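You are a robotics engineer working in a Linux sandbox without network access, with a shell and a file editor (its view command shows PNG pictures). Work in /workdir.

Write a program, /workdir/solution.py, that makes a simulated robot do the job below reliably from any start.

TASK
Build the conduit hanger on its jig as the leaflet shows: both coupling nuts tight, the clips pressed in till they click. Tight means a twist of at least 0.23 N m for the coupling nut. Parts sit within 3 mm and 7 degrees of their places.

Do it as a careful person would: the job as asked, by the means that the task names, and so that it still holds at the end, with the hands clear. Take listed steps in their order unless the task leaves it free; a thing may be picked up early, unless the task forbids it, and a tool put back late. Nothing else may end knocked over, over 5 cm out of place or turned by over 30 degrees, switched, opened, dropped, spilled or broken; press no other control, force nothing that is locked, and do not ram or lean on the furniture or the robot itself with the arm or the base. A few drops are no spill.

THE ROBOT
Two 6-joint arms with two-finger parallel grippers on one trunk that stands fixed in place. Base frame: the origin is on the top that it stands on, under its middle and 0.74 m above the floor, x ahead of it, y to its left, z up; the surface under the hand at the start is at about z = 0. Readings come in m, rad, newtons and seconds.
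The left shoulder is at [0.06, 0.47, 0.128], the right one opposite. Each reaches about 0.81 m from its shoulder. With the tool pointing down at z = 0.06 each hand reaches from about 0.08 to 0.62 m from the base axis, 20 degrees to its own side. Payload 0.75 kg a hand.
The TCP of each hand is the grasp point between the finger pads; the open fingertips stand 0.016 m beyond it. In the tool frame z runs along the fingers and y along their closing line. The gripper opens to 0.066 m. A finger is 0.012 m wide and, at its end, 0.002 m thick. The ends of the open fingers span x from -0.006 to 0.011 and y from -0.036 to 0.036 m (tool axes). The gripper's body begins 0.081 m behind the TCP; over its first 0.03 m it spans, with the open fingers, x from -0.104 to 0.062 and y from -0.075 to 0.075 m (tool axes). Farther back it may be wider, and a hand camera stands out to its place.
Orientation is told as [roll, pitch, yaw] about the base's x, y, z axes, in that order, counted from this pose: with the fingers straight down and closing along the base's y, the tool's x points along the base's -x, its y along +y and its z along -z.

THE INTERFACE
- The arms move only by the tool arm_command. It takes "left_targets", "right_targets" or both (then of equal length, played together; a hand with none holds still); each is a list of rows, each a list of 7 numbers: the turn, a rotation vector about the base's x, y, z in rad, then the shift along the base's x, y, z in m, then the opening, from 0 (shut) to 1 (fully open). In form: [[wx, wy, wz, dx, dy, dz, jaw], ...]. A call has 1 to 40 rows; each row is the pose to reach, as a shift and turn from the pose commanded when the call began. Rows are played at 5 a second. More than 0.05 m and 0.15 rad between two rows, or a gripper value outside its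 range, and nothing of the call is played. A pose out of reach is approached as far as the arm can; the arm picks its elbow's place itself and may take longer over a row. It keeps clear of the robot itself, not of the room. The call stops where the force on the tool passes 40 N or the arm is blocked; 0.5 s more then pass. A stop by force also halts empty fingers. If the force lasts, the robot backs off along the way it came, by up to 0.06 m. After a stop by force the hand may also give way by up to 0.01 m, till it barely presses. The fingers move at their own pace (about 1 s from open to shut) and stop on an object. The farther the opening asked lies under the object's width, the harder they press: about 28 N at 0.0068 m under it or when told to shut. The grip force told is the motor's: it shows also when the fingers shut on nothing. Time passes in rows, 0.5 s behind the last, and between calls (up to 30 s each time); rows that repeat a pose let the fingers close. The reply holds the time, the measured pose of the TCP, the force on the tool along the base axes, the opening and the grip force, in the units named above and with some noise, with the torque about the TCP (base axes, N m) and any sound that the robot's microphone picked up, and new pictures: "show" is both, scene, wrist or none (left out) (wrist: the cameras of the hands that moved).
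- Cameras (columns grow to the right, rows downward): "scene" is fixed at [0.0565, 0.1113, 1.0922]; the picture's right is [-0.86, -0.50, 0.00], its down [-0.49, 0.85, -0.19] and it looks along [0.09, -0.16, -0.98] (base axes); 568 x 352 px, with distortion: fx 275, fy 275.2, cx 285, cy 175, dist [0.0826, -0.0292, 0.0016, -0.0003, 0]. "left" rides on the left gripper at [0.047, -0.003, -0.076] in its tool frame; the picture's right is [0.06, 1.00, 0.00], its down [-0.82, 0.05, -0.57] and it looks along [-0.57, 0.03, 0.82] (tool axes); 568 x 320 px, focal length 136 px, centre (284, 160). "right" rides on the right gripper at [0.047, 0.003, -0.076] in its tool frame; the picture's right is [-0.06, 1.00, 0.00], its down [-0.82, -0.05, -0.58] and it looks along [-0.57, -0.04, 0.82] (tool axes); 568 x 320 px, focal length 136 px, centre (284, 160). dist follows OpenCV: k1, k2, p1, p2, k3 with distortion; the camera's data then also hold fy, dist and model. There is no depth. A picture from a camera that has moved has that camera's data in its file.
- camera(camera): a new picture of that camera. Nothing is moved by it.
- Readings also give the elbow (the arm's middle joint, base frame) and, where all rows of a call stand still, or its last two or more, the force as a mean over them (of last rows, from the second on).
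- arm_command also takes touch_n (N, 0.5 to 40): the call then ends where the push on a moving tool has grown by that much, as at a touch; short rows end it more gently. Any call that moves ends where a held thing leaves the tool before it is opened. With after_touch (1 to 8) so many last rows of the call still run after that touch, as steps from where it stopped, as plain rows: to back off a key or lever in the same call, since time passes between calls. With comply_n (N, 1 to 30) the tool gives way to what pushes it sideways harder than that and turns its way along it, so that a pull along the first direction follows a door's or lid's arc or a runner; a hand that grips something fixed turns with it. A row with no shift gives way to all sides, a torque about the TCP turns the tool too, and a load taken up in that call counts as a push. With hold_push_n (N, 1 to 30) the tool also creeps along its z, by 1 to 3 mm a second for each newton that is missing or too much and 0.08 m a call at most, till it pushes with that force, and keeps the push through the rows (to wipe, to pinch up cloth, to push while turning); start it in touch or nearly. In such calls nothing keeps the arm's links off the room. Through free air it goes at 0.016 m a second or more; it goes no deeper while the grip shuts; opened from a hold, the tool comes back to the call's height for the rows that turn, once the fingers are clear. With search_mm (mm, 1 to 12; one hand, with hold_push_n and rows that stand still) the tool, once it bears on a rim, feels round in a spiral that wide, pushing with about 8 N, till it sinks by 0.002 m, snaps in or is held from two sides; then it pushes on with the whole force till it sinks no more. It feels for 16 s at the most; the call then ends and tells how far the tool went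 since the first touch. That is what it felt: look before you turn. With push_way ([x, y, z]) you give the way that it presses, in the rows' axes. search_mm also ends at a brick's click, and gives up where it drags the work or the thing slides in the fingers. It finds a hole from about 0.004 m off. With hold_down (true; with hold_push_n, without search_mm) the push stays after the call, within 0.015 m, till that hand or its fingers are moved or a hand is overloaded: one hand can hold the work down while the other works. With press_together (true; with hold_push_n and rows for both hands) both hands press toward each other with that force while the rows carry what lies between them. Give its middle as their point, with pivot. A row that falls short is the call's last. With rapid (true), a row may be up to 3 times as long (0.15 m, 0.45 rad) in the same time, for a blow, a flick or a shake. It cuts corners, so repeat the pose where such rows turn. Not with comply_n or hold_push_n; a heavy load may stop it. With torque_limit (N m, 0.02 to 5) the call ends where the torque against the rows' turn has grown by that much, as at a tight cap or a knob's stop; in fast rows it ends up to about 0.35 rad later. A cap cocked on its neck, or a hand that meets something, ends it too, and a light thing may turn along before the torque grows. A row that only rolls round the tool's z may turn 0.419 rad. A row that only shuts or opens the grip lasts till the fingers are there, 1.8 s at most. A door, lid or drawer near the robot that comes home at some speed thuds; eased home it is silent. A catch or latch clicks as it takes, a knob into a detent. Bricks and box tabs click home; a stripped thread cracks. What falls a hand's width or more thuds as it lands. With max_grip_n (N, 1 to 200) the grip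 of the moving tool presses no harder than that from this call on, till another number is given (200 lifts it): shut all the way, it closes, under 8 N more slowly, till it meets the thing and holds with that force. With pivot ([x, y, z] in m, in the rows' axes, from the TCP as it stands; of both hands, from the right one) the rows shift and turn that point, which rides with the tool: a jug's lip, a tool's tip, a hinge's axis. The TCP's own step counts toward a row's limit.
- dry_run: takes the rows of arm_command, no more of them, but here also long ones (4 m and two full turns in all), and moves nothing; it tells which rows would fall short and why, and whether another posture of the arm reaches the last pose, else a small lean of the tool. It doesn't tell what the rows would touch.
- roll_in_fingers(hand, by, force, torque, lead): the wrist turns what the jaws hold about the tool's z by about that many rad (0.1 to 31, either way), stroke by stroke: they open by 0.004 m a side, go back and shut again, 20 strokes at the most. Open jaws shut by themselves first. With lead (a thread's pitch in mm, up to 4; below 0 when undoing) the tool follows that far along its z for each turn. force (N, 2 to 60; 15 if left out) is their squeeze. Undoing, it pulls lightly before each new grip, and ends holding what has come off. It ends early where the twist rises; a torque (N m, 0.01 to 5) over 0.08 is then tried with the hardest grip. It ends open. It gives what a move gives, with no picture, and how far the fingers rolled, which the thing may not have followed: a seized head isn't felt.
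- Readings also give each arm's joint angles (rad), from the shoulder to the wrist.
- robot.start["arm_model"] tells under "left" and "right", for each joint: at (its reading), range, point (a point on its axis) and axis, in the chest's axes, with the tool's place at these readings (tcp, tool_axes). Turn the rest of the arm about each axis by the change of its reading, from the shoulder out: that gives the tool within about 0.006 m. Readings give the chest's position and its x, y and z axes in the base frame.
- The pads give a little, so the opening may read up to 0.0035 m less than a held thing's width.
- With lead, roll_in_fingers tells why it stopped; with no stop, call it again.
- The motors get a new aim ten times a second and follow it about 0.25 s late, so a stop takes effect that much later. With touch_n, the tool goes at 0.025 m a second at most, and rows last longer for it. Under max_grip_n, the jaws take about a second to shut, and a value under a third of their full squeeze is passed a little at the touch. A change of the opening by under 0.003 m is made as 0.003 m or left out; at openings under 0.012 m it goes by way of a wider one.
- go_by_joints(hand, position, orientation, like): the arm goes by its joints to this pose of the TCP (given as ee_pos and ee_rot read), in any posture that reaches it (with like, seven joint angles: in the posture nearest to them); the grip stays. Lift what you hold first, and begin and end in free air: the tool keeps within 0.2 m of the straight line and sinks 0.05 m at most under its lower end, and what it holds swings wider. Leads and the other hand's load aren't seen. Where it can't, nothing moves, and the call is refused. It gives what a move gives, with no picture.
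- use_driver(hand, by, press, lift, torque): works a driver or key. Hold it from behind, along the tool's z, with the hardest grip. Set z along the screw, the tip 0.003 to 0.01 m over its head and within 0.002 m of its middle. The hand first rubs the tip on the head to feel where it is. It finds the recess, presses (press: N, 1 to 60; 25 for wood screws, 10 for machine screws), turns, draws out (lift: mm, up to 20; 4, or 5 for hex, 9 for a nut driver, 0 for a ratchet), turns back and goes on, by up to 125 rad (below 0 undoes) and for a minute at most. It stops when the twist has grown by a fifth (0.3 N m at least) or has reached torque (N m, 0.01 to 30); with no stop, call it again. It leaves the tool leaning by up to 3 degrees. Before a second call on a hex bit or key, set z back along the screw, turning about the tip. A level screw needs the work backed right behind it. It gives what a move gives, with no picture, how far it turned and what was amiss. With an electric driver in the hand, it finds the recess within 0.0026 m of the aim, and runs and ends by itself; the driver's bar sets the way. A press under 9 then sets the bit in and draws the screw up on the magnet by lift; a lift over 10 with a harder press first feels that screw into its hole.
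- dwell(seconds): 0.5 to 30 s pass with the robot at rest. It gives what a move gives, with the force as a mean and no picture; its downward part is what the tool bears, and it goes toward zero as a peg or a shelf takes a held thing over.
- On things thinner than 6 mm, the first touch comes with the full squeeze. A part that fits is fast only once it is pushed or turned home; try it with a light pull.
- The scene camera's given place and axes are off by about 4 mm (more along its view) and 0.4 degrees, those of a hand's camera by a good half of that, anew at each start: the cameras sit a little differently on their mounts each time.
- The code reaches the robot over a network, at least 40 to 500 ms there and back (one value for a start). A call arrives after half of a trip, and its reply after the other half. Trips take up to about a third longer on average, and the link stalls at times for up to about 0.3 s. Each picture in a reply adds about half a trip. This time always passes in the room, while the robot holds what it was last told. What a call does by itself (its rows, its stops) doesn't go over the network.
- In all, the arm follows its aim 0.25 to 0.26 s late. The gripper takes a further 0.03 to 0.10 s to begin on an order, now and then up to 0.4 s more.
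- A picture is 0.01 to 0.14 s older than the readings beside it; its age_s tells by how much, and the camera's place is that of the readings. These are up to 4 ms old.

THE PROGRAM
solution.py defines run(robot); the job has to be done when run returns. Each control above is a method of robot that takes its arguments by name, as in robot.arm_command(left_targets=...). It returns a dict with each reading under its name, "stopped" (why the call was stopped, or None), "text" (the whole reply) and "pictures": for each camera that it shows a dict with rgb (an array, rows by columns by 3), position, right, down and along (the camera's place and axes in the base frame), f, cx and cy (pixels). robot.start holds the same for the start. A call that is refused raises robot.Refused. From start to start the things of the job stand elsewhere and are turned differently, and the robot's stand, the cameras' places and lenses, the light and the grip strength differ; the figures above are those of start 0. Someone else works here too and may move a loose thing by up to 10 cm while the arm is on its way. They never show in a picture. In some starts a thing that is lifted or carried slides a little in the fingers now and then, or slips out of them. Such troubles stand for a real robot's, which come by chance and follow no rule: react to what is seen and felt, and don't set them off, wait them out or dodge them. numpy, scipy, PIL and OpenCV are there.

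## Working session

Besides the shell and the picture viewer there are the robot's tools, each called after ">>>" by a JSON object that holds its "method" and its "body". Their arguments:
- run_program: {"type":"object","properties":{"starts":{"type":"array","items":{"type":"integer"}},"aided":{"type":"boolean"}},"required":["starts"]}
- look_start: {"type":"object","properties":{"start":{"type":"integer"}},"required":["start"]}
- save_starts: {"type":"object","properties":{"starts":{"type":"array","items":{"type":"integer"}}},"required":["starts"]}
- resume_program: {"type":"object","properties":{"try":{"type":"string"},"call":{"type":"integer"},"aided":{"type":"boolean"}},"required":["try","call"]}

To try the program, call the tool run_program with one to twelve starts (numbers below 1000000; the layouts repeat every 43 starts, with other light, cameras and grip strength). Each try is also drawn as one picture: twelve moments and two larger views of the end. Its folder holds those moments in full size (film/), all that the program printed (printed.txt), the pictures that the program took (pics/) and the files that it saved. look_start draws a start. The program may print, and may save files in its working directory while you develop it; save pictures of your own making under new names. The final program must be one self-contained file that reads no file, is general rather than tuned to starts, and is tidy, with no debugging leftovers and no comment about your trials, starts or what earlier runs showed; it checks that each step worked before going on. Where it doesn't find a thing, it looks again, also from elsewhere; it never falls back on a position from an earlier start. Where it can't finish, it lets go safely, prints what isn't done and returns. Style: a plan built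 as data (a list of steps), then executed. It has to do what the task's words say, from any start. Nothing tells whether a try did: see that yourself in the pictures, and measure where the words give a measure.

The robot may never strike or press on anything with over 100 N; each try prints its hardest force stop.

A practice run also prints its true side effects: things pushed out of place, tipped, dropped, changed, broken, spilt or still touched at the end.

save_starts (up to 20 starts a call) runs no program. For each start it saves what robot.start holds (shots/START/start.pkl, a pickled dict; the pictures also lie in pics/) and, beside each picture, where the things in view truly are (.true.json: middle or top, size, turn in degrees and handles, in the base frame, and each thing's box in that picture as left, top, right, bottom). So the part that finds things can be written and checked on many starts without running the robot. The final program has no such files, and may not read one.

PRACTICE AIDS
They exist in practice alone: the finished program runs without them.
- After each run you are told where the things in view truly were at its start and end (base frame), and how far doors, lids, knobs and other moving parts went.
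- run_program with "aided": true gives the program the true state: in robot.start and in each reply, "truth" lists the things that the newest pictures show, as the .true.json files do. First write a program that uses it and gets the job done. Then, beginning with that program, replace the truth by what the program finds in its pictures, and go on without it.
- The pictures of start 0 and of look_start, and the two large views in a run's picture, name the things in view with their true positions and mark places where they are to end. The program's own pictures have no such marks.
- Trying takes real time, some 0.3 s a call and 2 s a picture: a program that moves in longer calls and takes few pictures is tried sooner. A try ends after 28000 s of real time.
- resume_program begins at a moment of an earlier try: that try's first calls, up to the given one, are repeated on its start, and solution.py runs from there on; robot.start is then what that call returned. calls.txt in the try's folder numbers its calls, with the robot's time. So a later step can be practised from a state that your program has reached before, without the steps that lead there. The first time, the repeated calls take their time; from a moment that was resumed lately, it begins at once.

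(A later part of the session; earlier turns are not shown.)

```bash
cd /workdir; cat src/h_survey.py src/i_handling.py
```

```text
# ---------------------------------------------------------------- surveying the table

SURVEY_VIEWS = [(0.22, 0.15, 35), (0.2, 0.15, 12), (0.25, 0.15, 0), (0.33, 0.15, -6), (0.37, 0.15, -22),
                (0.4, 0.42, -22), (0.35, 0.42, -4), (0.25, 0.42, 0), (0.22, 0.38, 18), (0.22, 0.34, 42)]
SURVEY_SHIFTS = [(0, 0, 0.19), (-0.02, -0.09, 0.17), (-0.04, 0.06, 0.22)]
POCKETS = [(POCKET, shift(x)) for x in (-HALF_SPAN, HALF_SPAN)]
SEARCHES = [(['strut'], (300, 41)), (['saddle washer'], (42, 42)), (['square washer'], (38, 38)),
            (['small clip'], (30, 30)), (['large clip'], (36, 36)), (['bolt', 'coupling nut'], (16, 16))]


def mosaic(pictures, paint, height):
    """Blends one image from each picture onto a level plane over the map, trusting near and steep views most."""
    plane = np.array([[0, CELL, MAP_CORNER[0]], [CELL, 0, MAP_CORNER[1]], [0, 0, height], [0, 0, 1]])
    total, weights = 0, 5.0
    for picture in pictures:
        lens = np.array([[picture.focal, 0, picture.middle[0]], [0, picture.focal, picture.middle[1]], [0, 0, 1]])
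        layers = np.dstack([paint(picture) * picture.free, picture.free]).astype(np.float32)
        layers = cv2.warpPerspective(layers, lens @ inverse(picture.pose)[:3] @ plane, MAP_SHAPE[::-1],
                                     flags=cv2.INTER_LINEAR | cv2.WARP_INVERSE_MAP)
        eye, along = picture.pose[:3, 3].astype(np.float32), picture.pose[:3, 2].astype(np.float32)
        x, y, z = PLACES[:, :1, 0] - eye[0], PLACES[:1, :, 1] - eye[1], np.float32(height - eye[2])
        weight = (x * along[0] + y * along[1] + z * along[2] > 0) * z ** 2 / (x ** 2 + y ** 2 + z ** 2) ** 3
        total, weights = total + weight * layers[..., 0], weights + weight * layers[..., 1]
    return total / weights


def stand_out(image, inner, outer, yaws):
    """For each cell, how much more ink lies within an outline than in a rim around it, and the best yaw for that."""
    half = int(np.linalg.norm(outer, axis=1).max() * MM / CELL) + 1
    merit, turn, spectrum = np.full(MAP_SHAPE, -1.0), np.zeros(MAP_SHAPE), fft.rfft2(np.float32(image))
    for yaw in yaws:
        core, whole = (cv2.fillPoly(np.zeros((2 * half + 1,) * 2, np.float32), [np.int32(
            (outline @ rot_z(yaw)[1::-1, :2].T * MM / CELL + half).round())], 1) for outline in (inner, outer))
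        kernel = fft.rfft2(core / core.sum() - (whole - core) / (whole - core).sum(), MAP_SHAPE)
        result = np.roll(fft.irfft2(spectrum * kernel.conj(), MAP_SHAPE), (half, half), (0, 1))
        merit, turn = np.maximum(merit, result), np.where(result > merit, yaw, turn)
    return merit, turn


def locate_jig(pictures, near, reach, yaws):
    """The pose where the jig's two dark pockets match best: (merit, pose)."""
    patch = Patch(pictures, 'dark', [*near[:2], TRAY_FLOOR], reach + 0.18, 4 * MM)
    return max((patch.match(POCKETS, frame(rot_z(yaw), [*near[:2], 0]), reach) for yaw in yaws), key=lambda g: g[0])


def locate_leaflet(pictures):
    """The leaflet's pose, from the front edge of its white paper."""
    paper, front = mosaic(pictures, lambda picture: picture.ink('metal') / 255, 0), -LEAFLET_DEPTH / 2
    merit, turn = stand_out(paper, rectangle(100, LEAFLET_WIDTH, front + 50), rectangle(130, LEAFLET_WIDTH + 60, front + 35),
                            np.radians(np.arange(-30, 31, 1.5)))
    best = np.unravel_index(np.where(abs(PLACES - [0.6, 0]).max(2) < 0.35, merit, -1).argmax(), MAP_SHAPE)
    note('leaflet %.2f' % merit[best], PLACES[best] * 1e3, turn[best] / DEG)
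    if merit[best] < 0.15:
        raise Trouble('the leaflet was not found')
    return frame(rot_z(turn[best]), [*PLACES[best], 0])


def locate_clutter(pictures):
    """A map of where outlines show that something lies, such as a holder or a tool."""
    edges = mosaic(pictures, Picture.edges, 8 * MM)
    busy = (edges > 0.02 + 2 * np.median(edges[abs(PLACES - [0.3, 0]).max(2) < 0.3])).astype(np.uint8)
    busy = cv2.morphologyEx(busy, cv2.MORPH_OPEN, np.ones((2, 2), np.uint8))
    return widened(1 - widened(busy, 16 * MM), 18 * MM) == 0


def inked_places(pictures, kind, size, barred, count):
    """The places where a blot of this kind's ink and about this size stands out most, each with a doubt."""
    height = kind.floor + 10 * MM
    ink = mosaic(pictures, lambda picture: picture.ink(kind.solid.ink) / 255, height)
    merit, _ = stand_out(ink, rectangle(*size), rectangle(size[0] + 30, size[1] + 30),
                         np.radians(np.arange(0, 180, 180 if size[0] == size[1] else 3)))
    merit[barred | (abs(PLACES - [0.32, 0]) > [0.42, 0.66]).any(2)] = 0
    for _ in range(count):
        peak = np.unravel_index(merit.argmax(), MAP_SHAPE)
        if merit[peak] < 0.1:
            return
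        blots = ndimage.label(ink > 0.5 * merit[peak])[0]
        blot = (blots == blots[peak]) & (blots > 0)
        overlong = blot.any() and length(np.ptp(PLACES[blot], axis=0)) > (1.4 * size[0] + 60) * MM
        merit[np.linalg.norm(PLACES - PLACES[peak], axis=2) < (12 + 0.7 * size[0]) * MM] = 0
        merit[blot] /= 2
        yield np.r_[PLACES[peak], height], 0.3 * overlong


def best_views(pictures, place, count=3):
    """The pictures that show a place largest."""
    def size(picture):
        around = place + spread_over((-0.015, 0.015, 3), (-0.015, 0.015, 3), (0, 0, 1))
        return picture.shows(picture.project(around)).mean() / length(picture.pose[:3, 3] - place)
    return sorted(pictures, key=size)[-count:]


class Surveyor(Looker):
    """Finds the jig, the arms' reading errors, the leaflet and the parts."""

    def sweep(self, arm, moved):
        """Pictures from high over this arm's half of the table."""
        pictures, arm.opening = [], FULL_GAP
        for x, y, pitch in SURVEY_VIEWS:
            try:
                self.travel(arm, tool_pose([x + moved[0], (y + moved[1]) * SIDE[arm.side], moved[2]], 0, pitch * DEG),
                            rest=2, show='wrist')
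                pictures.append(arm.picture())
            except Trouble as trouble:
                print('A survey view was left out: %s.' % trouble)
        return pictures

    def sight_jig(self, calibration, arm, pictures):
        """Start or extend the calibration with the pictures that show the whole jig."""
        _, rough = locate_jig(pictures[:5], (0.27, 0), 0.26, np.radians(np.arange(-180, 0, 6)))
        yaws, fits = np.arctan2(rough[1, 0], rough[0, 0]) + np.radians(np.arange(-9, 10, 3)), []
        for picture in pictures[:5]:
            merit, pose = locate_jig([picture], rough[:3, 3], 0.04, yaws)
            fit = Fit([picture], POCKETS, pose, spread_of(2, 1.5, 4, 6))
            note('jig %.2f %.2f %d' % (merit, fit.support, fit.count), end='; ')
            if merit > 0.35 and fit.support > 0.22 and fit.count > 250:
                fits.append((picture, fit))
        if not fits:
            raise Trouble('the jig was not found')
        calibration = calibration or Calibration(self.arms, rough)
        for picture, fit in fits:
            calibration.add(arm, picture, fit, ALONE)
        return calibration

    def calibration_views(self, arm, count=8):
        """Close views of the pockets in postures as unlike as can be: (tool pose, the pocket's offset on the jig)."""
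        views, relief = [], Relief(self.bench)
        for _, offset in POCKETS:
            tools, eyes = viewpoints(carry(self.bench.jig @ offset, [0, 0, TRAY_FLOOR]))
            cost = posture_cost(arm, tools, FULL_GAP) + relief.cost(shift(z=-70 * MM) @ tools, FULL_GAP)
            views += [(tool, offset) for tool in tools[(cost < 1.6) & (np.linalg.norm(eyes, axis=1) < 0.19)]]
        q = np.array([joints_for(tool, arm.side) for tool, _ in views]).reshape(-1, 6)
        chosen, apart = [], np.full(len(q), np.inf)
        for _ in range(min(count, len(q))):
            chosen.append(apart.argmax())
            apart = np.minimum(apart, np.linalg.norm((q - q[chosen[-1]]) * [2, 2, 2, 1, 1.5, 0.6], axis=1))
        return [views[k] for k in sorted(chosen, key=lambda k: q[k, 5])]

    def calibrate(self, calibration, arm):
        taken = 0
        for tool, offset in self.calibration_views(arm):
            try:
                self.travel(arm, tool, rest=2, show='wrist')
            except Trouble:
                continue
            picture, pose = arm.picture(), calibration.jig @ offset
            fit = Fit([picture], [(solid, inverse(offset) @ place) for solid, place in POCKETS], pose,
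                      2 * calibration.expected_spread(arm, picture, pose[:3, 3]))
            note('%.2f' % fit.support, step_to(fit.pose, pose)[3:] * 1e3, end='; ')
            if fit.support > 0.2:
                calibration.add(arm, picture, fit, offset)
                self.bench.jig, taken = calibration.jig, taken + 1
        note(arm.errors[:6] * 1e3)
        if taken < 3:
            raise Trouble('the %s arm saw too little of the jig' % arm.side)

    def get_bearings(self, moved):
        """Calibrate both arms on the jig and place the leaflet; returns the survey's pictures."""
        def corrected():
            for arm, pictures in sweeps.items():
                for picture in pictures:
                    picture.pose = arm.camera_at(picture.q, arm.errors)
            self.bench.jig = calibration.jig
            self.bench.stand_leaflet(locate_leaflet(sum(sweeps.values(), [])))
            return sum(sweeps.values(), [])
        sweeps, calibration = {arm: self.sweep(arm, moved) for arm in self.arms}, None
        for arm in self.arms:
            calibration = self.sight_jig(calibration, arm, sweeps[arm])
        corrected()
        for arm in self.arms[::-1]:
            self.calibrate(calibration, arm)
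        return corrected()

    def missing(self, name):
        return max(0, STOCK[name] - sum(part.kind.name == name for part in self.bench.parts))

    def spot_parts(self, pictures):
        """Add to the bench those parts, not yet accounted for, that the pictures show."""
        for names, size in SEARCHES:
            wanted, kinds = sum(map(self.missing, names)), [KINDS[name] for name in names]
            if not wanted:
                continue
            views = [picture.without(self.bench.known_things()) for picture in pictures]
            finds = []
            for place, doubt in inked_places(views, kinds[0], size, self.bench.misleading, wanted + 3 * len(kinds) - 1):
                likeness, part = recognise(best_views(views, place), kinds, place, 12 * MM, self.bench)
                finds.append((likeness - doubt, part))
                note(' spot', part.kind.name, '%.2f %.2f' % (likeness, doubt), part.middle * 1e3)
            for likeness, part in sorted(finds, key=lambda find: -find[0]):
                apart = all(length(part.middle - other.middle) > 14 * MM for other in self.bench.parts)
                if likeness > LEAST_LIKENESS and apart and self.missing(part.kind.name):
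                    self.bench.parts.append(part)

    def survey(self):
        for moved in SURVEY_SHIFTS:
            try:
                pictures = self.get_bearings(moved)
                break
            except Trouble as trouble:
                print('Surveying again: %s.' % trouble)
        else:
            raise Trouble('the work place could not be made out')
        self.spot_parts(pictures)
        self.bench.clutter = locate_clutter([picture.without(self.bench.known_things()) for picture in pictures])
        note(pictures=pictures, looker=self)

    def look_around(self, place):
        """Look for missing parts from three sides of a place."""
        arm, pictures = None, []
        for _ in range(3):
            arm, picture = self.look_at(place, pictures, arm, nearest=0.23)
            pictures.append(picture)
        self.spot_parts(pictures)

    def search(self, name):
        """Look for a missing part all over the table."""
        for moved in SURVEY_SHIFTS[::-1]:
            self.spot_parts([picture for arm in self.arms for picture in self.sweep(arm, moved)])
            if any(part.kind.name == name and not part.fitted for part in self.bench.parts):
                return
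            self.bench.misleading[:] = False
        raise Trouble('no %s can be found' % name)


# ---------------------------------------------------------------- picking up and putting down

IN_HAND = [np.diag(np.r_[np.array(turns) * DEG, np.array(slides) * MM] ** 2)
           for turns, slides in (([0.7, 3, 0.7], [1.5, 0.4, 1.5]), ([2.5, 10, 5], [4, 0.6, 4]))]
PADS = np.array([PAD_MIDDLE, 0, TIP - 5 * MM])
LEAST_SUPPORT = 0.25
OTHER_FLOORS = np.array([0, 8, 16]) * MM


def soundest(fits):
    """Of fits with ever wider doubts, the first, unless a later one is clearly better."""
    return max(enumerate(fits), key=lambda entry: entry[1].support - 0.05 * entry[0])[1]


def look_alikes(kind):
    names = next(names for names, _ in SEARCHES if kind.name in names)
    return [kind] + [KINDS[name] for name in names if name != kind.name]


def resting_place(arm, bench):
    """A pose on the bare table in which this arm can leave the part as it holds it now."""
    kind, relief = arm.held.kind, Relief(bench, arm.held)
    poses = np.array([frame(turn, [*spot, 0]) @ rest @ twin for spot in bench.free_spots(relief)
                      for turn in turns_about_z(12) for rest in kind.rests[:2] for twin in kind.twins])
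    tools = poses @ inverse(arm.grasp)
    covered = relief.doubtful[cells(placed(poses, kind.skin))].max(1) > 0
    costs = (posture_cost(arm, tools, arm.gap) + posture_cost(arm, shift(z=0.03) @ tools, arm.gap) + 3 * tools[:, 2, 2]
             + relief.cost(shift(z=5 * MM) @ tools, arm.gap + SPARE_GAP).clip(0, 9) + 20 * covered
             + 3 * np.linalg.norm(tools[:, :3, 3] - arm.pose[:3, 3], axis=1))
    return poses[costs.argmin()]


class Handler(Surveyor):
    """Studies loose parts, picks them up and puts them down."""

    def identify(self, pictures, part):
        """What close pictures show at a part's last known place: (likeness, part)."""
        bench, place, kinds = self.bench, part.middle, look_alikes(part.kind)
        alike = [item for item in bench.known_things() if item[0].ink in (None, part.kind.solid.ink)]
        views = [picture.without(alike) for picture in pictures]
        floor = max(0.0, carry(part.pose, part.kind.solid.corners)[:, 2].min())
        likeness, found = recognise(views, kinds, place, 14 * MM, bench, floor)
        for other in np.r_[OTHER_FLOORS, Relief(bench).tight[cells(place)]]:
            if likeness < 1.15 and abs(other - floor) > 3 * MM:
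                likeness, found = max((likeness, found), recognise(views, kinds, place, 14 * MM, bench, other),
                                      key=lambda result: result[0])
        fits = [refit(pictures, found, (0.3, 3, 1, 1.5), bench)]
        for _ in range(2):
            fits.append(refit(pictures, Part(found.kind, soundest(fits).pose), (9, 5, 1.5, 2.5), bench))
        note(' study', found.kind.name, 'rest', found.kind.rest_of(found.pose), '%.2f' % likeness, np.array([f.support * 100 for f in fits]), step_to(soundest(fits).pose, found.pose) * 1e3, Part(found.kind, soundest(fits).pose).middle * 1e3, (found.middle - place) * 1e3)
        return likeness + soundest(fits).support - fits[0].support, Part(found.kind, soundest(fits).pose)

    def study(self, part):
        """Pin a loose part down from two close looks; if it is not there, look for it."""
        bench, name, place = self.bench, part.kind.name, part.middle
        pictures = self.two_looks(place)
        bench.parts.remove(part)
        likeness, found = self.identify(pictures, part)
        if likeness > LEAST_LIKENESS:
            if not self.missing(found.kind.name):
                bench.parts = [other for other in bench.parts if other.kind is not found.kind or other.fitted]
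            part.kind, part.pose, part.studied = found.kind, found.pose, True
            bench.parts.append(part)
            note(tell=part)
        else:
            bench.misleading |= np.linalg.norm(PLACES - place[:2], axis=2) < 12 * MM
        if part.kind.name != name or not part.studied:
            self.look_around(place)
            raise Trouble('no %s lies where one was seen' % name)

    def go_straight(self, arm, goal, pace=12 * MM, **options):
        self.move(arm, arm.line(goal, pace=pace), **options)

    def headroom(self, part, pose):
        """How far above a pose a part clears everything beneath it."""
        skin = carry(pose, part.kind.skin)
        return max(0.0, Relief(self.bench, part).wide[cells(skin)].max() - skin[:, 2].min())

    def take(self, part, transfer):
        """Grip a part and lift it; a grip that does not work out is shunned from then on."""
        arm, tool = transfer.arm, transfer.source @ inverse(transfer.grasp)
        arm.opening, part.pose = min(FULL_GAP, transfer.width + SPARE_GAP), transfer.source
        arm.shunned.append(tool)
        part.studied = False
        self.travel(arm, tool @ shift(z=-BACK_OFF), show='wrist')
        fit = refit([arm.picture()], part, (0.3, 3, 2.5, 0.5), self.bench)
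        note(' take', arm.side, 'pitch %.0f w %.0f' % (np.degrees(np.arcsin(-tool[2, 0])), transfer.width * 1e3), 'final' * int(transfer.final), '%.2f %d' % (fit.support, fit.count), step_to(fit.pose, part.pose)[2:] * 1e3, end=' ')
        if fit.support < LEAST_SUPPORT:
            raise Trouble('the %s has moved' % part.kind.name)
        part.pose, tool = fit.pose, fit.pose @ inverse(transfer.grasp)
        self.go_straight(arm, tool, touch_n=14)
        if length(step_to(tool, arm.pose)[3:]) > 1.5 * MM:
            self.go_straight(arm, tool, learn=False)
        short = step_to(tool, arm.pose)[3:] @ tool[:3, :3]
        note('short', short * 1e3, 'push %.0f' % arm.push, end=' ')
        if length(short) < 4 * MM:
            arm.set_jaws(0)
        note('gap %.1f' % (arm.gap * 1e3), 'N %.0f' % arm.reply[arm.side + '_gripper_force'])
        if not (EMPTY_GAP if transfer.skewed else transfer.width - 4.5 * MM) < arm.gap < transfer.width + 2.5 * MM:
            self.back_off(arm, transfer.width)
            raise Trouble('the fingers did not close well on the %s' % part.kind.name)
        arm.shunned.pop()
        arm.held, arm.grasp = part, shift(*short * [1, 0, 1]) @ transfer.grasp
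        self.go_straight(arm, shift(z=max(20 * MM, self.headroom(part, part.pose) + 5 * MM)) @ arm.pose, rest=1)

    def see_held(self, arm, picture):
        """Find how the held part sits between the fingers; it may have slid."""
        pose, solid = arm.pose @ arm.grasp, arm.held.kind.solid
        fits = [Fit([picture], [(solid, ALONE)], pose, spread_about(spread, arm.pose[:3, :3], carry(arm.pose, PADS), pose[:3, 3]),
                    self.bench.items(arm.held)) for spread in IN_HAND]
        fit = soundest(fits)
        note('  held %.2f %.2f %d' % (fits[0].support, fits[1].support, fit.count), step_to(inverse(arm.pose) @ fit.pose, arm.grasp) * 1e3, end=' ')
        arm.grasp = inverse(arm.pose) @ fit.pose
        return fit.support > LEAST_SUPPORT

    def hover(self, arm, pose, tolerance=0.7 * MM):
        """Bring the held part to a pose, always from above, so that the joints' friction acts the same way."""
        goal, reach = pose @ inverse(arm.grasp), min(arm.held.kind.reach, HALF_SPAN)
        above = shift(z=7 * MM) @ goal
        for _ in range(6):
            self.move(arm, arm.line(above, pace=8 * MM) + arm.line(goal, above, pace=4 * MM))
            miss = step_to(pose, arm.pose @ arm.grasp)
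            note('h%.1f' % (1e3 * (length(miss[3:5]) + 0.6 * reach * abs(miss[2]))), end=' ')
            if length(miss[3:5]) + 0.6 * reach * abs(miss[2]) < tolerance and abs(miss[5]) < 2 * MM:
                break

    def lower(self, arm, pose, firmness=6.0, deepest=6 * MM):
        """Feel the held part down toward a pose; returns how far above that it came to bear."""
        def height():
            return (arm.pose @ arm.grasp)[2, 3] - pose[2, 3]
        free, first = arm.push, height()
        aimed = first
        while aimed > -deepest and arm.push - free < firmness:
            step = 7 * MM if 10 * MM < aimed < first - 11 * MM else 2.5 * MM
            self.heed(arm, arm.sink(step))
            aimed -= step
        note('lower %.1f aimed %.1f push %.0f>%.0f' % (height() * 1e3, aimed * 1e3, free, arm.push), step_to(arm.pose @ arm.grasp, pose)[2:5] * 1e3)
        return height()

    def back_off(self, arm, width):
        """Open the fingers around something this wide and draw them away."""
        arm.relax()
        arm.set_jaws(width + SPARE_GAP)
        self.go_straight(arm, arm.pose @ shift(z=-BACK_OFF), show='wrist', learn=False)

    def let_go(self, arm, pose):
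        """Release the held part at a pose, and take a picture of it."""
        arm.held.pose, arm.held = pose, None
        self.back_off(arm, arm.gap)
        return arm.picture()

    def put_down(self, arm, pose):
        part = arm.held
        self.travel(arm, shift(z=20 * MM) @ pose @ inverse(arm.grasp), show='wrist')
        seen = self.see_held(arm, arm.picture())
        self.hover(arm, shift(z=(5 if seen else 20) * MM) @ pose, 3 * MM)
        self.lower(arm, pose, 5.0, (3 if seen else 15) * MM)
        picture = self.let_go(arm, pose)
        fit = refit([picture], part, (0.3, 4, 2, 0.5), self.bench)
        note('  left %.2f' % fit.support, step_to(fit.pose, pose)[2:] * 1e3)
        part.pose, part.studied = fit.pose, fit.support > 0.4
        note(tell=part)

    def fetch(self, part, goals, aside=False):
        """Regrip a part till a hand holds it as its place needs, or just move it aside; returns the last transfer."""
        for _ in range(5):
            if not part.studied:
                self.study(part)
            transfer = next_transfer(self.arms, self.bench, part, goals, aside)
            self.take(part, transfer)
            if not transfer.final:
                self.put_down(transfer.arm, transfer.target)
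            if transfer.final or aside:
                return transfer
        raise Trouble('the %s did not come to lie as planned' % part.kind.name)

    def empty_hands(self):
        """Set down what a hand still holds, and look for what has slipped out of it."""
        for arm in self.arms:
            if arm.held and arm.gap > EMPTY_GAP:
                self.put_down(arm, resting_place(arm, self.bench))
            elif arm.held:
                self.bench.parts.remove(arm.held)
                arm.held = None
                self.look_around(arm.pose[:3, 3] * [1, 1, 0])
```

```bash
cd /workdir; cat src/j_fitting.py src/k_job.py; cat dev.py summ.py ed.py rp.py
```

```text
# ---------------------------------------------------------------- fitting the parts

FLAT, NUT_WIDTH = np.pi / 3, 17 * MM
RUN_DOWN = (25.0, 63.0)
TIGHT, TWIST_MARGIN, TWIST_AIM = 0.23, 0.04, 0.35
HARDEST_PRESS = 31.0


def dithered(pose, kind, attempt):
    """Poses that spiral out from this one, and turn a little to and fro."""
    angle, radius = 2.4 * attempt, 0.6 * MM * np.sqrt(attempt)
    turn = (0, 1, -1)[attempt % 3] * 0.7 * MM / kind.reach
    return nudged(pose, np.r_[0, 0, turn, radius * np.cos(angle), radius * np.sin(angle), 0])


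def yaw_of(tool):
    return np.arctan2(-tool[1, 0], -tool[0, 0])


class Fitter(Handler):
    """Brings a held part to its seat on the jig and fastens it there."""

    def sight_seat(self, arm, target, doubt):
        """Where a picture shows the held part's seat, going by what is on the jig near it."""
        bench, part, picture = self.bench, arm.held, arm.picture()
        if not self.see_held(arm, picture):
            raise Trouble('the %s sits oddly in the fingers' % part.kind.name)
        near, others = [], [(part.kind.solid, arm.pose @ arm.grasp)]
        for solid, pose in bench.pockets() + bench.fitted():
            if length((pose - target)[:2, 3]) < max(solid.radius, part.kind.reach):
                near.append((solid, inverse(target) @ pose))
            else:
                others.append((solid, pose))
        spread = posture_spread(picture, target[:3, 3]) * doubt * (3 if part.kind.reach > 0.1 else 1)
        fit = Fit([picture], near, target, spread, others)
        note('seat %.2f %d' % (fit.support, fit.count), step_to(fit.pose, target)[2:] * 1e3)
        return fit.pose if fit.support > 0.15 else target

    def seat(self, arm, target, entry):
        """Lower the held part to a pose, trying round about where it catches; returns that pose as seen."""
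        part = arm.held
        self.travel(arm, shift(z=max(self.headroom(part, target), entry) + 12 * MM) @ target @ inverse(arm.grasp), show='wrist')
        seen = self.sight_seat(arm, target, 3)
        for attempt in range(10):
            self.go_straight(arm, shift(z=entry + 6 * MM) @ seen @ inverse(arm.grasp), 6 * MM, show='wrist')
            seen = self.sight_seat(arm, target, 3 + attempt)
            if part.kind.threaded and not self.in_line(arm):
                raise Trouble('the nut is not in line with the wrist')
            aimed = dithered(seen, part.kind, attempt)
            self.hover(arm, shift(z=entry + 3 * MM) @ aimed)
            height = self.lower(arm, aimed, 6 + 0.5 * attempt)
            if height < -4.5 * MM:
                raise Trouble('the %s met nothing at its seat' % part.kind.name)
            if height < 3.5 * MM:
                return seen
        raise Trouble('the %s would not go in' % part.kind.name)

    def sits(self, part, pictures):
        """Whether pictures show a part at the pose that it is meant to have."""
        fits = [refit(pictures, part, doubts, self.bench) for doubts in ((0.5, 2, 1, 0.7), (4, 5, 2.5, 3))]
        fit = soundest(fits)
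        miss = step_to(fit.pose, part.pose)
        note('  sits %.2f %.2f %d' % (fits[0].support, fits[1].support, fit.count), miss * 1e3)
        return (fit.support > LEAST_SUPPORT and length(miss[3:5]) < 3.5 * MM and abs(miss[5]) < 2.8 * MM
                and length(miss[:2]) < min(6 * DEG, 2.5 * MM / part.kind.reach))

    def press_home(self, arm):
        """Push the held clip down ever harder till it clicks."""
        for _ in range(14):
            moved = arm.sink(2 * MM)
            note('%.0f' % arm.push, end=' ')
            if 'snap' in arm.reply['text'] or 'click' in arm.reply['text']:
                note('snap')
                return True
            if not moved or length(arm.reply[arm.side + '_wrist_force']) > HARDEST_PRESS:
                break
        return False

    def roll_range(self, arm, place):
        """The widest span of the wrist's roll that is free with the fingers down over a place."""
        tool, rolls = tool_pose(place), np.linspace(-2.65, 2.65, 54)
        tools = np.array([tool @ frame(rot_z(roll - arm.joints(tool)[5])) for roll in rolls])
        free = np.isfinite(posture_cost(arm, tools, 30 * MM) + Relief(self.bench, arm.held).cost(tools, 30 * MM))
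        runs = ndimage.label(free)[0]
        span = rolls[runs == np.bincount(runs, free).argmax()]
        if not free.any() or np.ptp(span) < 2 * FLAT:
            raise Trouble('the wrist has no room to turn the nut')
        return span[0], span[-1]

    @staticmethod
    def in_line(arm):
        middle = carry(arm.grasp, arm.held.kind.solid.centre)
        return length(middle[:2]) < 2.8 * MM and length(arm.grasp[:2, 2]) < 5 * DEG

    def regrip_nut(self, arm, seat, roll, offset=0.0):
        """Let go of the nut, roll the wrist by whole flats to near a reading, and grip it again, off centre if asked."""
        turn, lost = FLAT * np.trunc((roll - arm.q[5]) / FLAT + 0.1 * np.sign(roll - arm.q[5])), not arm.anchored
        tool = tool_pose(seat[:3, 3] + UP * NUT_GRIP, yaw_of(arm.pose) - turn) @ shift(-offset)
        arm.relax()
        arm.set_jaws(30 * MM)
        if lost:
            self.go_straight(arm, shift(z=30 * MM) @ arm.pose, learn=False)
            arm.anchor()
        self.heed(arm, arm.roll(turn, 0.39))
        nut = frame(rot_z(yaw_of(tool) - np.pi / 2), seat[:3, 3])
        arm.grasp = inverse(tool) @ nut
        self.hover(arm, nut, 1.2 * MM)
        arm.set_jaws(0)
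        note('g%.1f' % (arm.gap * 1e3), end=' ')
        if abs(arm.gap - NUT_WIDTH) > 3.5 * MM:
            raise Trouble('the nut came off the bolt')

    def turn_nut(self, arm, seat, span, angle):
        """Turn the held nut stroke by stroke by an angle, or till it resists: (how far it went, its running twist)."""
        first, last = span if angle > 0 else span[::-1]
        turned, twists = 0.0, []
        while True:
            before = arm.q[5]
            stroke = min(angle - turned, FLAT * np.trunc((last - before) / FLAT + 0.1 * np.sign(angle)), key=abs)
            free = arm.roll(stroke, 0.3, torque_limit=0.15 if angle > 0 else 0.5)
            turned += arm.q[5] - before
            note('[%.1f %.2f %.0f]' % (turned, arm.twist, arm.push), end=' ')
            if not free or abs(angle - turned) < 0.1:
                return turned, np.median(twists or [0.05])
            twists.append(arm.twist)
            self.regrip_nut(arm, seat, first)
            self.heed(arm, arm.sink(1.5 * MM))

    def twist_nut(self, arm, aim):
        """Twist the held nut in small steps up to a torque or till the fingers give; returns the torque that it bore."""
        twists, narrowest = [0.0], arm.gap
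        while len(twists) < 30 and min(twists[-2:]) < aim and arm.gap < narrowest + 0.9 * MM and arm.roll(0.035, 0.1):
            twists.append(arm.twist)
            narrowest = min(narrowest, arm.gap)
            note('%.2f/%.1f' % (arm.twist, arm.gap * 1e3), end=' ')
        for _ in twists:
            if arm.twist > 0.08:
                arm.roll(-0.03, 0.1)
        note('back %.2f/%.1f' % (arm.twist, arm.gap * 1e3))
        return np.convolve(twists, [0.5, 0.5]).max()

    def screw_tight(self, arm, seat, span):
        """Run the held nut down the bolt and tighten it; returns the twist that it bore."""
        turned, friction = self.turn_nut(arm, seat, span, RUN_DOWN[1])
        note()
        if not RUN_DOWN[0] < turned < RUN_DOWN[1] - 0.2:
            self.regrip_nut(arm, seat, span[1])
            self.turn_nut(arm, seat, span, -turned - 2 * np.pi)
            self.go_straight(arm, shift(z=25 * MM) @ arm.pose)
            raise Trouble('the nut did not run down its thread')
        twists = []
        for offset in np.array([2, 2, 3, 1, 2.5]) * MM:
            self.regrip_nut(arm, seat, span[0] + 0.4 * np.ptp(span), offset)
            twists.append(self.twist_nut(arm, friction + TWIST_AIM) - friction)
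            if len(twists) > 1 and twists[-1] > TIGHT + TWIST_MARGIN:
                break
        return max(twists)


# ---------------------------------------------------------------- the job

Step = collections.namedtuple('Step', 'part along height short entry method')
Step.__doc__ = """A part and its seat, in mm: the place along the jig, the height, how far short of that the lowering
ends, and how far above there the part first meets its neighbours; then the method that fits it."""

PLAN = [
    Step('bolt', -125, 18.0, 0.0, 6.4, 'lay'),
    Step('bolt', 125, 18.0, 0.0, 6.4, 'lay'),
    Step('square washer', -125, 24.4, 2.7, 39.0, 'lay'),
    Step('square washer', 125, 24.4, 2.7, 39.0, 'lay'),
    Step('strut', 0, 30.4, 0.0, 16.6, 'lay'),
    Step('saddle washer', -125, 40.8, 0.0, 14.6, 'lay'),
    Step('saddle washer', 125, 40.8, 0.0, 14.6, 'lay'),
    Step('coupling nut', -125, 56.8, 8.2, 1.0, 'screw'),
    Step('coupling nut', 125, 56.8, 8.2, 1.0, 'screw'),
    Step('small clip', -75, 43.4, 0.5, 7.5, 'press'),
    Step('large clip', -25, 43.4, 0.5, 7.5, 'press'),
    Step('large clip', 25, 43.4, 0.5, 7.5, 'press'),
    Step('small clip', 75, 43.4, 0.5, 7.5, 'press'),
]
MOST_TRIES = 8


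def describe(step):
    return 'the %s at %+d mm' % (step.part, step.along)


class Builder(Fitter):
    """Works through the plan, and tries a step again where it did not work."""

    def __init__(self, robot):
        super().__init__(robot)
        self.done, self.doubts = {}, []

    def goal(self, step):
        return self.bench.jig @ shift(step.along * MM, 0, step.height * MM)

    def goals(self, step):
        """The poses to which a step's part may be lowered; a nut may come at any turn."""
        turns = (0, 20, 40) if KINDS[step.part].threaded else (0,)
        return [self.goal(step) @ frame(rot_z(turn * DEG), UP * step.short * MM) for turn in turns]

    def loose(self, name=None):
        return [part for part in self.bench.parts if not part.fitted and name in (None, part.kind.name)]

    def move_aside(self, part):
        self.fetch(part, self.goals(next(step for step in PLAN if step.part == part.kind.name)), aside=True)

    def make_room(self):
        """Move those parts aside that the growing hanger would keep the hands from."""
        for part in self.loose():
            index = max(k for k, step in enumerate(PLAN) if step.part == part.kind.name)
            later = copy.copy(self.bench)
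            later.parts = [Part(KINDS[step.part], self.goal(step)) for step in PLAN[:index]]
            costs = [first_grips(self.arms, part, Relief(bench, part)).costs.min() for bench in (self.bench, later)]
            note(part.kind.name[:3], '%.1f %.1f' % tuple(costs), end='; ')
            if costs[1] > costs[0] + 3 and part in self.bench.parts:
                try:
                    self.move_aside(part)
                except Trouble as trouble:
                    print('A %s was not moved aside: %s.' % (part.kind.name, trouble))
                    self.empty_hands()

    def choose(self, step):
        """The loose part to use for a step; if no grip reaches it, its nearest neighbour is moved aside."""
        if not self.loose(step.part):
            self.search(step.part)
        part = min(self.loose(step.part), key=lambda part: length(part.middle - self.goal(step)[:3, 3]) + 0.2 * part.tries)
        part.tries += 1
        if not part.studied:
            self.study(part)
        others = [other for other in self.loose() if other is not part and length(other.middle - part.middle) < 0.2]
        if others and np.isinf(first_grips(self.arms, part, Relief(self.bench, part)).costs.min()):
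            self.move_aside(min(others, key=lambda other: length(other.middle - part.middle)))
        return part

    def lay(self, arm, step, target):
        return shift(z=-step.short * MM) @ self.seat(arm, target, step.entry * MM)

    def screw(self, arm, step, target):
        span = self.roll_range(arm, target[:3, 3] + UP * NUT_GRIP)
        turn = arm.joints(target @ inverse(arm.grasp))[5] - span[0]
        seat = self.lay(arm, step, nudged(target, np.r_[0, 0, turn, 0, 0, 0]))
        twist = self.screw_tight(arm, seat, span)
        print('The twist on %s came to %.2f N m.' % (describe(step), twist))
        if twist < TIGHT:
            self.doubts.append('%s may not be tight' % describe(step))
        return frame(rot_z(yaw_of(arm.pose) - np.pi / 2), seat[:3, 3])

    def press(self, arm, step, target):
        seat = self.lay(arm, step, target)
        if not self.press_home(arm):
            self.doubts.append('%s was not heard to click' % describe(step))
        return seat

    def carry_out(self, step):
        part = self.choose(step)
        transfer = self.fetch(part, self.goals(step))
        pose = getattr(self, step.method)(transfer.arm, step, transfer.target)
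        picture = self.let_go(transfer.arm, pose)
        if not transfer.arm.anchored:
            transfer.arm.anchor()
        note(tell=part)
        if not (self.sits(part, [picture]) or step.method != 'lay' or self.sits(part, self.two_looks(part.middle))):
            raise Trouble('it does not sit in its place')
        upright = frame(rot_z(yaw_of(pose)), self.goal(step)[:3, 3])
        part.pose, part.fitted, self.done[step] = upright if part.kind.threaded else self.goal(step), True, part

    def build(self):
        self.survey()
        self.make_room()
        tries = collections.Counter()
        while len(self.done) < len(PLAN):
            step = next(step for step in PLAN if step not in self.done)
            note(step=step, builder=self)
            tries[step] += 1
            if tries[step] > MOST_TRIES:
                raise Trouble('%s did not work out' % describe(step))
            try:
                self.empty_hands()
                self.carry_out(step)
            except Trouble as trouble:
                print('Trouble with %s: %s.' % (describe(step), trouble))

    def withdraw(self):
        """Leave the hands empty and clear of the work."""
        for arm in self.arms:
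            try:
                if arm.held and arm.gap > EMPTY_GAP:
                    self.put_down(arm, resting_place(arm, self.bench))
                self.travel(arm, PARKING[arm.side])
            except Trouble as trouble:
                print('The %s arm could not withdraw: %s.' % (arm.side, trouble))


def run(robot):
    builder = Builder(robot)
    try:
        builder.build()
    except Trouble as trouble:
        print('Giving up: %s.' % trouble)
    builder.withdraw()
    left = [describe(step) for step in PLAN if step not in builder.done] + builder.doubts
    print('Not done: %s.' % '; '.join(left) if left else 'The hanger is built.')
import sys,glob,pickle,os
os.environ.setdefault('OMP_NUM_THREADS','1'); os.environ.setdefault('OPENBLAS_NUM_THREADS','1')
for f in sorted(glob.glob('/workdir/src/*.py')): exec(compile(open(f).read(),f,'exec'))
from tools import save,grid,up,truth,load
np.set_printoptions(linewidth=200,suppress=True,precision=2)
def overlay(p,items,k=3,roi=None,gamma=1,others=()):
    im=cv2.resize((255*(p.rgb/255.)**gamma).astype(np.uint8),None,fx=k,fy=k,interpolation=cv2.INTER_CUBIC); b=inverse(p.pose); sc=[(s,b@T) for s,T in items]; al=[]
    for it in sc:
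        pts,n,sd=visible_edges(p,it,sc+[(s,b@T) for s,T in others],1.5); al.append(p.pixels(pts))
        for u,s in zip(al[-1],sd): cv2.circle(im,tuple(np.round(((u+.5)*k-.5)*16).astype(int)),12,(255,0,0) if s else (255,0,255),-1,cv2.LINE_AA,4)
    if roi is not None and np.isscalar(roi):
        c=p.project(carry(items[0][1],items[0][0].centre)); x=int(np.clip(c[0]-roi/2,0,568-roi)); y=int(np.clip(c[1]-roi/2,0,320-roi)); roi=(x,y,x+roi,y+roi)
    if roi is not None: im=im[roi[1]*k:roi[3]*k,roi[0]*k:roi[2]*k]
    return im
def at(x,y,z,yaw): return frame(rot_z(yaw*DEG),[x,y,z])
def records(path):
    f=open(path if path.endswith('.pkl') else f'/workdir/runs/{path}/log.pkl','rb')
    while True:
        try: n,k,r=pickle.load(f)
        except EOFError: return
        for p in r['pictures'].values(): p['rgb']=cv2.imdecode(p['rgb'],1)
        yield n,k,r
class Replay:
    class Refused(Exception): pass
    def __init__(s,path): s.it=records(path); s.start=next(s.it)[2]; s.n=0
    def __getattr__(s,name):
        def call(**k):
            try: n,k0,r=next(s.it)
            except StopIteration: raise SystemExit('log ends')
            s.n+=1; s.last=r
            if n!=name: raise SystemExit(f'replay differs at {s.n}: {n} {name}')
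            if 'refused' in r: raise s.Refused(r['refused'])
            return r
        return call
def note(*a,pictures=None,looker=None,**k):
    if pictures is None and VERBOSE: print(*a,**k)
VERBOSE=True
def survey_of(run):
    L,jig,leaf=pickle.load(open(f'/workdir/runs/{run}/survey.pkl','rb')); out=[]
    for d in L:
        p=Picture.__new__(Picture); p.__dict__=dict(d,rgb=cv2.imdecode(d['rgb'],1),free=np.unpackbits(d['free']).reshape(320,568)>0,inks={}); out.append(p)
    return out,jig,leaf
"""summ.py RUN...: compact view of runs"""
import sys,re,glob,os
def text(d):
    f=d+'/notes.txt'; return open(f if os.path.exists(f) else d+'/printed.txt').read()
for pat in sys.argv[1:]:
  for d in sorted(glob.glob('/workdir/runs/%s*'%pat),key=lambda d:int(d.split('start')[1])):
    t=text(d); parts=re.split(r'\n== step ',t); out=[]; extra=[]
    for p in parts[1:]:
        k,call=p.split()[0],re.search(r'call (\d+)',p).group(1)
        takes=''.join(m[0][0].upper() for m in re.findall(r' take (left|right)( )',p)); pecks=len(re.findall(r'seat \d',p))-1
        st=[float(x) for x in re.findall(r' study [a-z ]+ rest \d (-?[\d.]+)',p)]
        s='%s:%s'%(k,takes)+('x%d'%pecks if pecks>1 else '')+('(s%.2f)'%min(st) if st and min(st)<.8 else '')
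        m=re.search(r'\[(3[\d.]+|[\d.]+) -?0\.\d\d \S+\] *\n',p); tw=re.search(r'came to ([\d.]+)',p)
        if tw: s+='[%s %s]'%(m and m.group(1),tw.group(1))
        out.append(s)
        for l in p.split('\n'):
            for m in re.findall(r'\{#\d+ (?!heard: snap|stopped in row \d+ \(\w+ hand\): the torque)[^}]*\}',l): extra.append('   %s@%s %s'%(k,call,m[:130]))
            m=re.search(r'(Trouble with[^:]*:|Giving|Not done|Traceback|could not).*',l)
            if m: extra.append('   %s@%s %s'%(k,call,re.sub(r'Trouble with[^:]*: ','T ',m.group(0))[:130]))
    N=re.findall(r' N (\d+)',t); pre=[l[:150] for l in parts[0].split('\n') if re.search(r'left out|again|aside|Giving|Traceback|\{#',l)]
    print(os.path.basename(d),'BUILT' if 'hanger is built' in t else 'FAILED','N',sorted(N)[len(N)//2] if N else '',re.findall(r'end call.*',t),'aside%d'%parts[0].count(' take ')); print('  ',' '.join(out)); 
    for l in pre+extra: print(l)
def sub(f,a,b,n=1):
    f='/workdir/'+f; s=open(f).read(); assert s.count(a)>=1,(f,a); open(f,'w').write(s.replace(a,b) if n==0 else s.replace(a,b,n))
def between(f,a,b,new):
    f='/workdir/'+f; s=open(f).read(); i=s.index(a); j=s.index(b,i) if b else len(s); open(f,'w').write(s[:i]+new+s[j:])
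"""usage: rp.py RUN CALL  -- replays solution.py against a log from that call on"""
import sys,pickle,cv2,os
os.environ['OMP_NUM_THREADS']='1'; os.environ['OPENBLAS_NUM_THREADS']='1'
from dev import records, Replay
def replay(run,call=0,file='/workdir/solution.py'):
    r=Replay(run)
    for _ in range(call): r.start=next(r.it)[2]
    os.makedirs('/tmp/rp',exist_ok=True); os.chdir('/tmp/rp')
    g={'__name__':'sol'}; exec(compile(open(file).read(),file,'exec'),g)
    try: g['_run'](r)
    except BaseException as e:
        tb=e.__traceback__; fr=[]
        while tb: fr.append(tb.tb_frame); tb=tb.tb_next
        print('ENDED',repr(e),[f.f_code.co_name for f in fr]); os.chdir('/workdir'); return g,{f.f_code.co_name:f.f_locals for f in fr}
    os.chdir('/workdir'); return g,{}
if __name__=='__main__': replay(sys.argv[1],int(sys.argv[2]))
```

```bash
cd /workdir; ls -la runs/022_start0 | head -40; cp solution.py sol022.py; python summ.py 022
```

```text
total 54360
drwxr-xr-x  4 agent agent     4096 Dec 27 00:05 .
drwxr-xr-x 38 agent agent     4096 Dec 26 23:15 ..
-rw-r--r--  1 agent agent    16941 Jan  1  1970 calls.txt
drwxr-xr-x  2 agent agent     4096 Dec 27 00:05 film
-rw-r--r--  1 agent agent  1515846 Jan  1  1970 film.png
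-rw-r--r--  1 agent agent 47280379 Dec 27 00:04 log.pkl
drwxr-xr-x  2 agent agent    12288 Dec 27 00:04 pics
-rw-r--r--  1 agent agent    15741 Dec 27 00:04 printed.txt
-rw-r--r--  1 agent agent   104179 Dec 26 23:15 solution.py
-rw-r--r--  1 agent agent    68426 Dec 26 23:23 state106.pkl
-rw-r--r--  1 agent agent    68430 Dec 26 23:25 state134.pkl
-rw-r--r--  1 agent agent    68434 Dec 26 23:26 state158.pkl
-rw-r--r--  1 agent agent    68438 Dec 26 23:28 state178.pkl
-rw-r--r--  1 agent agent    68442 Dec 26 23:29 state199.pkl
-rw-r--r--  1 agent agent    68446 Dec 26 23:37 state304.pkl
-rw-r--r--  1 agent agent    68450 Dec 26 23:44 state409.pkl
-rw-r--r--  1 agent agent    68412 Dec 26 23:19 state41.pkl
-rw-r--r--  1 agent agent    68454 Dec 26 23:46 state442.pkl
-rw-r--r--  1 agent agent    68458 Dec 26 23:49 state480.pkl
-rw-r--r--  1 agent agent    68459 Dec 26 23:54 state567.pkl
-rw-r--r--  1 agent agent    68417 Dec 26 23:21 state61.pkl
-rw-r--r--  1 agent agent    68462 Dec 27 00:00 state639.pkl
-rw-r--r--  1 agent agent    68422 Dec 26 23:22 state82.pkl
-rw-r--r--  1 agent agent  5711926 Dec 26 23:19 survey.pkl
022_start0 BUILT N 28 ['end call 699 t 1700 cpu 141'] aside0
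   0:L 1:L 2:L 3:L 4:L 5:L 6:L 7:LL(s0.61)[34.8 0.35] 8:RR[35.1 0.33] 9:RL 10:RR 11:RRx10 11:Lx7 12:RLRx2
   11@480 T the large clip would not go in.
022_start3 BUILT N 23 ['end call 681 t 1549 cpu 161'] aside0
   0:L 1:L 2:L 3:L 4:L 5:L 6:L 6:(s0.14) 6:LR 7:RLL(s0.65)[35.1 0.32] 8:RR[35.1 0.33] 9:RLRx2 10:RR 11:RLR 12:RR
   6@178 T the saddle washer has moved.
   6@181 T no saddle washer lies where one was seen.
022_start5 FAILED N 26 ['end call 223 t 626 cpu 103'] aside0
   0:L 1:R 1:R 2:L 3:LR(s0.76) 3:(s0.01) 3:L 3:L 3:L 3:L 3:L 3:L 3:
   1@61 T the fingers did not close well on the bolt.
   3@116 T the square washer has moved.
   3@133 T no square washer lies where one was seen.
   3@138 T no grip brings the square washer to its place.
   3@155 T no grip brings the square washer to its place.
   3@172 T no grip brings the square washer to its place.
   3@185 T no grip brings the square washer to its place.
   3@197 T no grip brings the square washer to its place.
   3@209 T no grip brings the square washer to its place.
   3@221 Giving up: the square washer at +125 mm did not work out.
   3@221 Not done: the square washer at +125 mm; the strut at +0 mm; the saddle washer at -125 mm; the saddle washer at +125 mm; the coupli
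022_start8 BUILT N 25 ['end call 741 t 1719 cpu 191'] aside0
   0:L 1:Lx3 2:L 3:L 4:L 5:L 6:L 7:L 7:LLL(s0.78)[35.0 0.38] 8:RR(s0.66) 8:R[35.0 0.34] 9:RL 9:Lx2 10:RL 11:RLL(s0.78) 12:RL 12:R
   7@235 T the coupling nut has moved.
   8@364 T the nut is not in line with the wrist.
   9@532 T the small clip has moved.
   12@678 T the fingers did not close well on the small clip.
```

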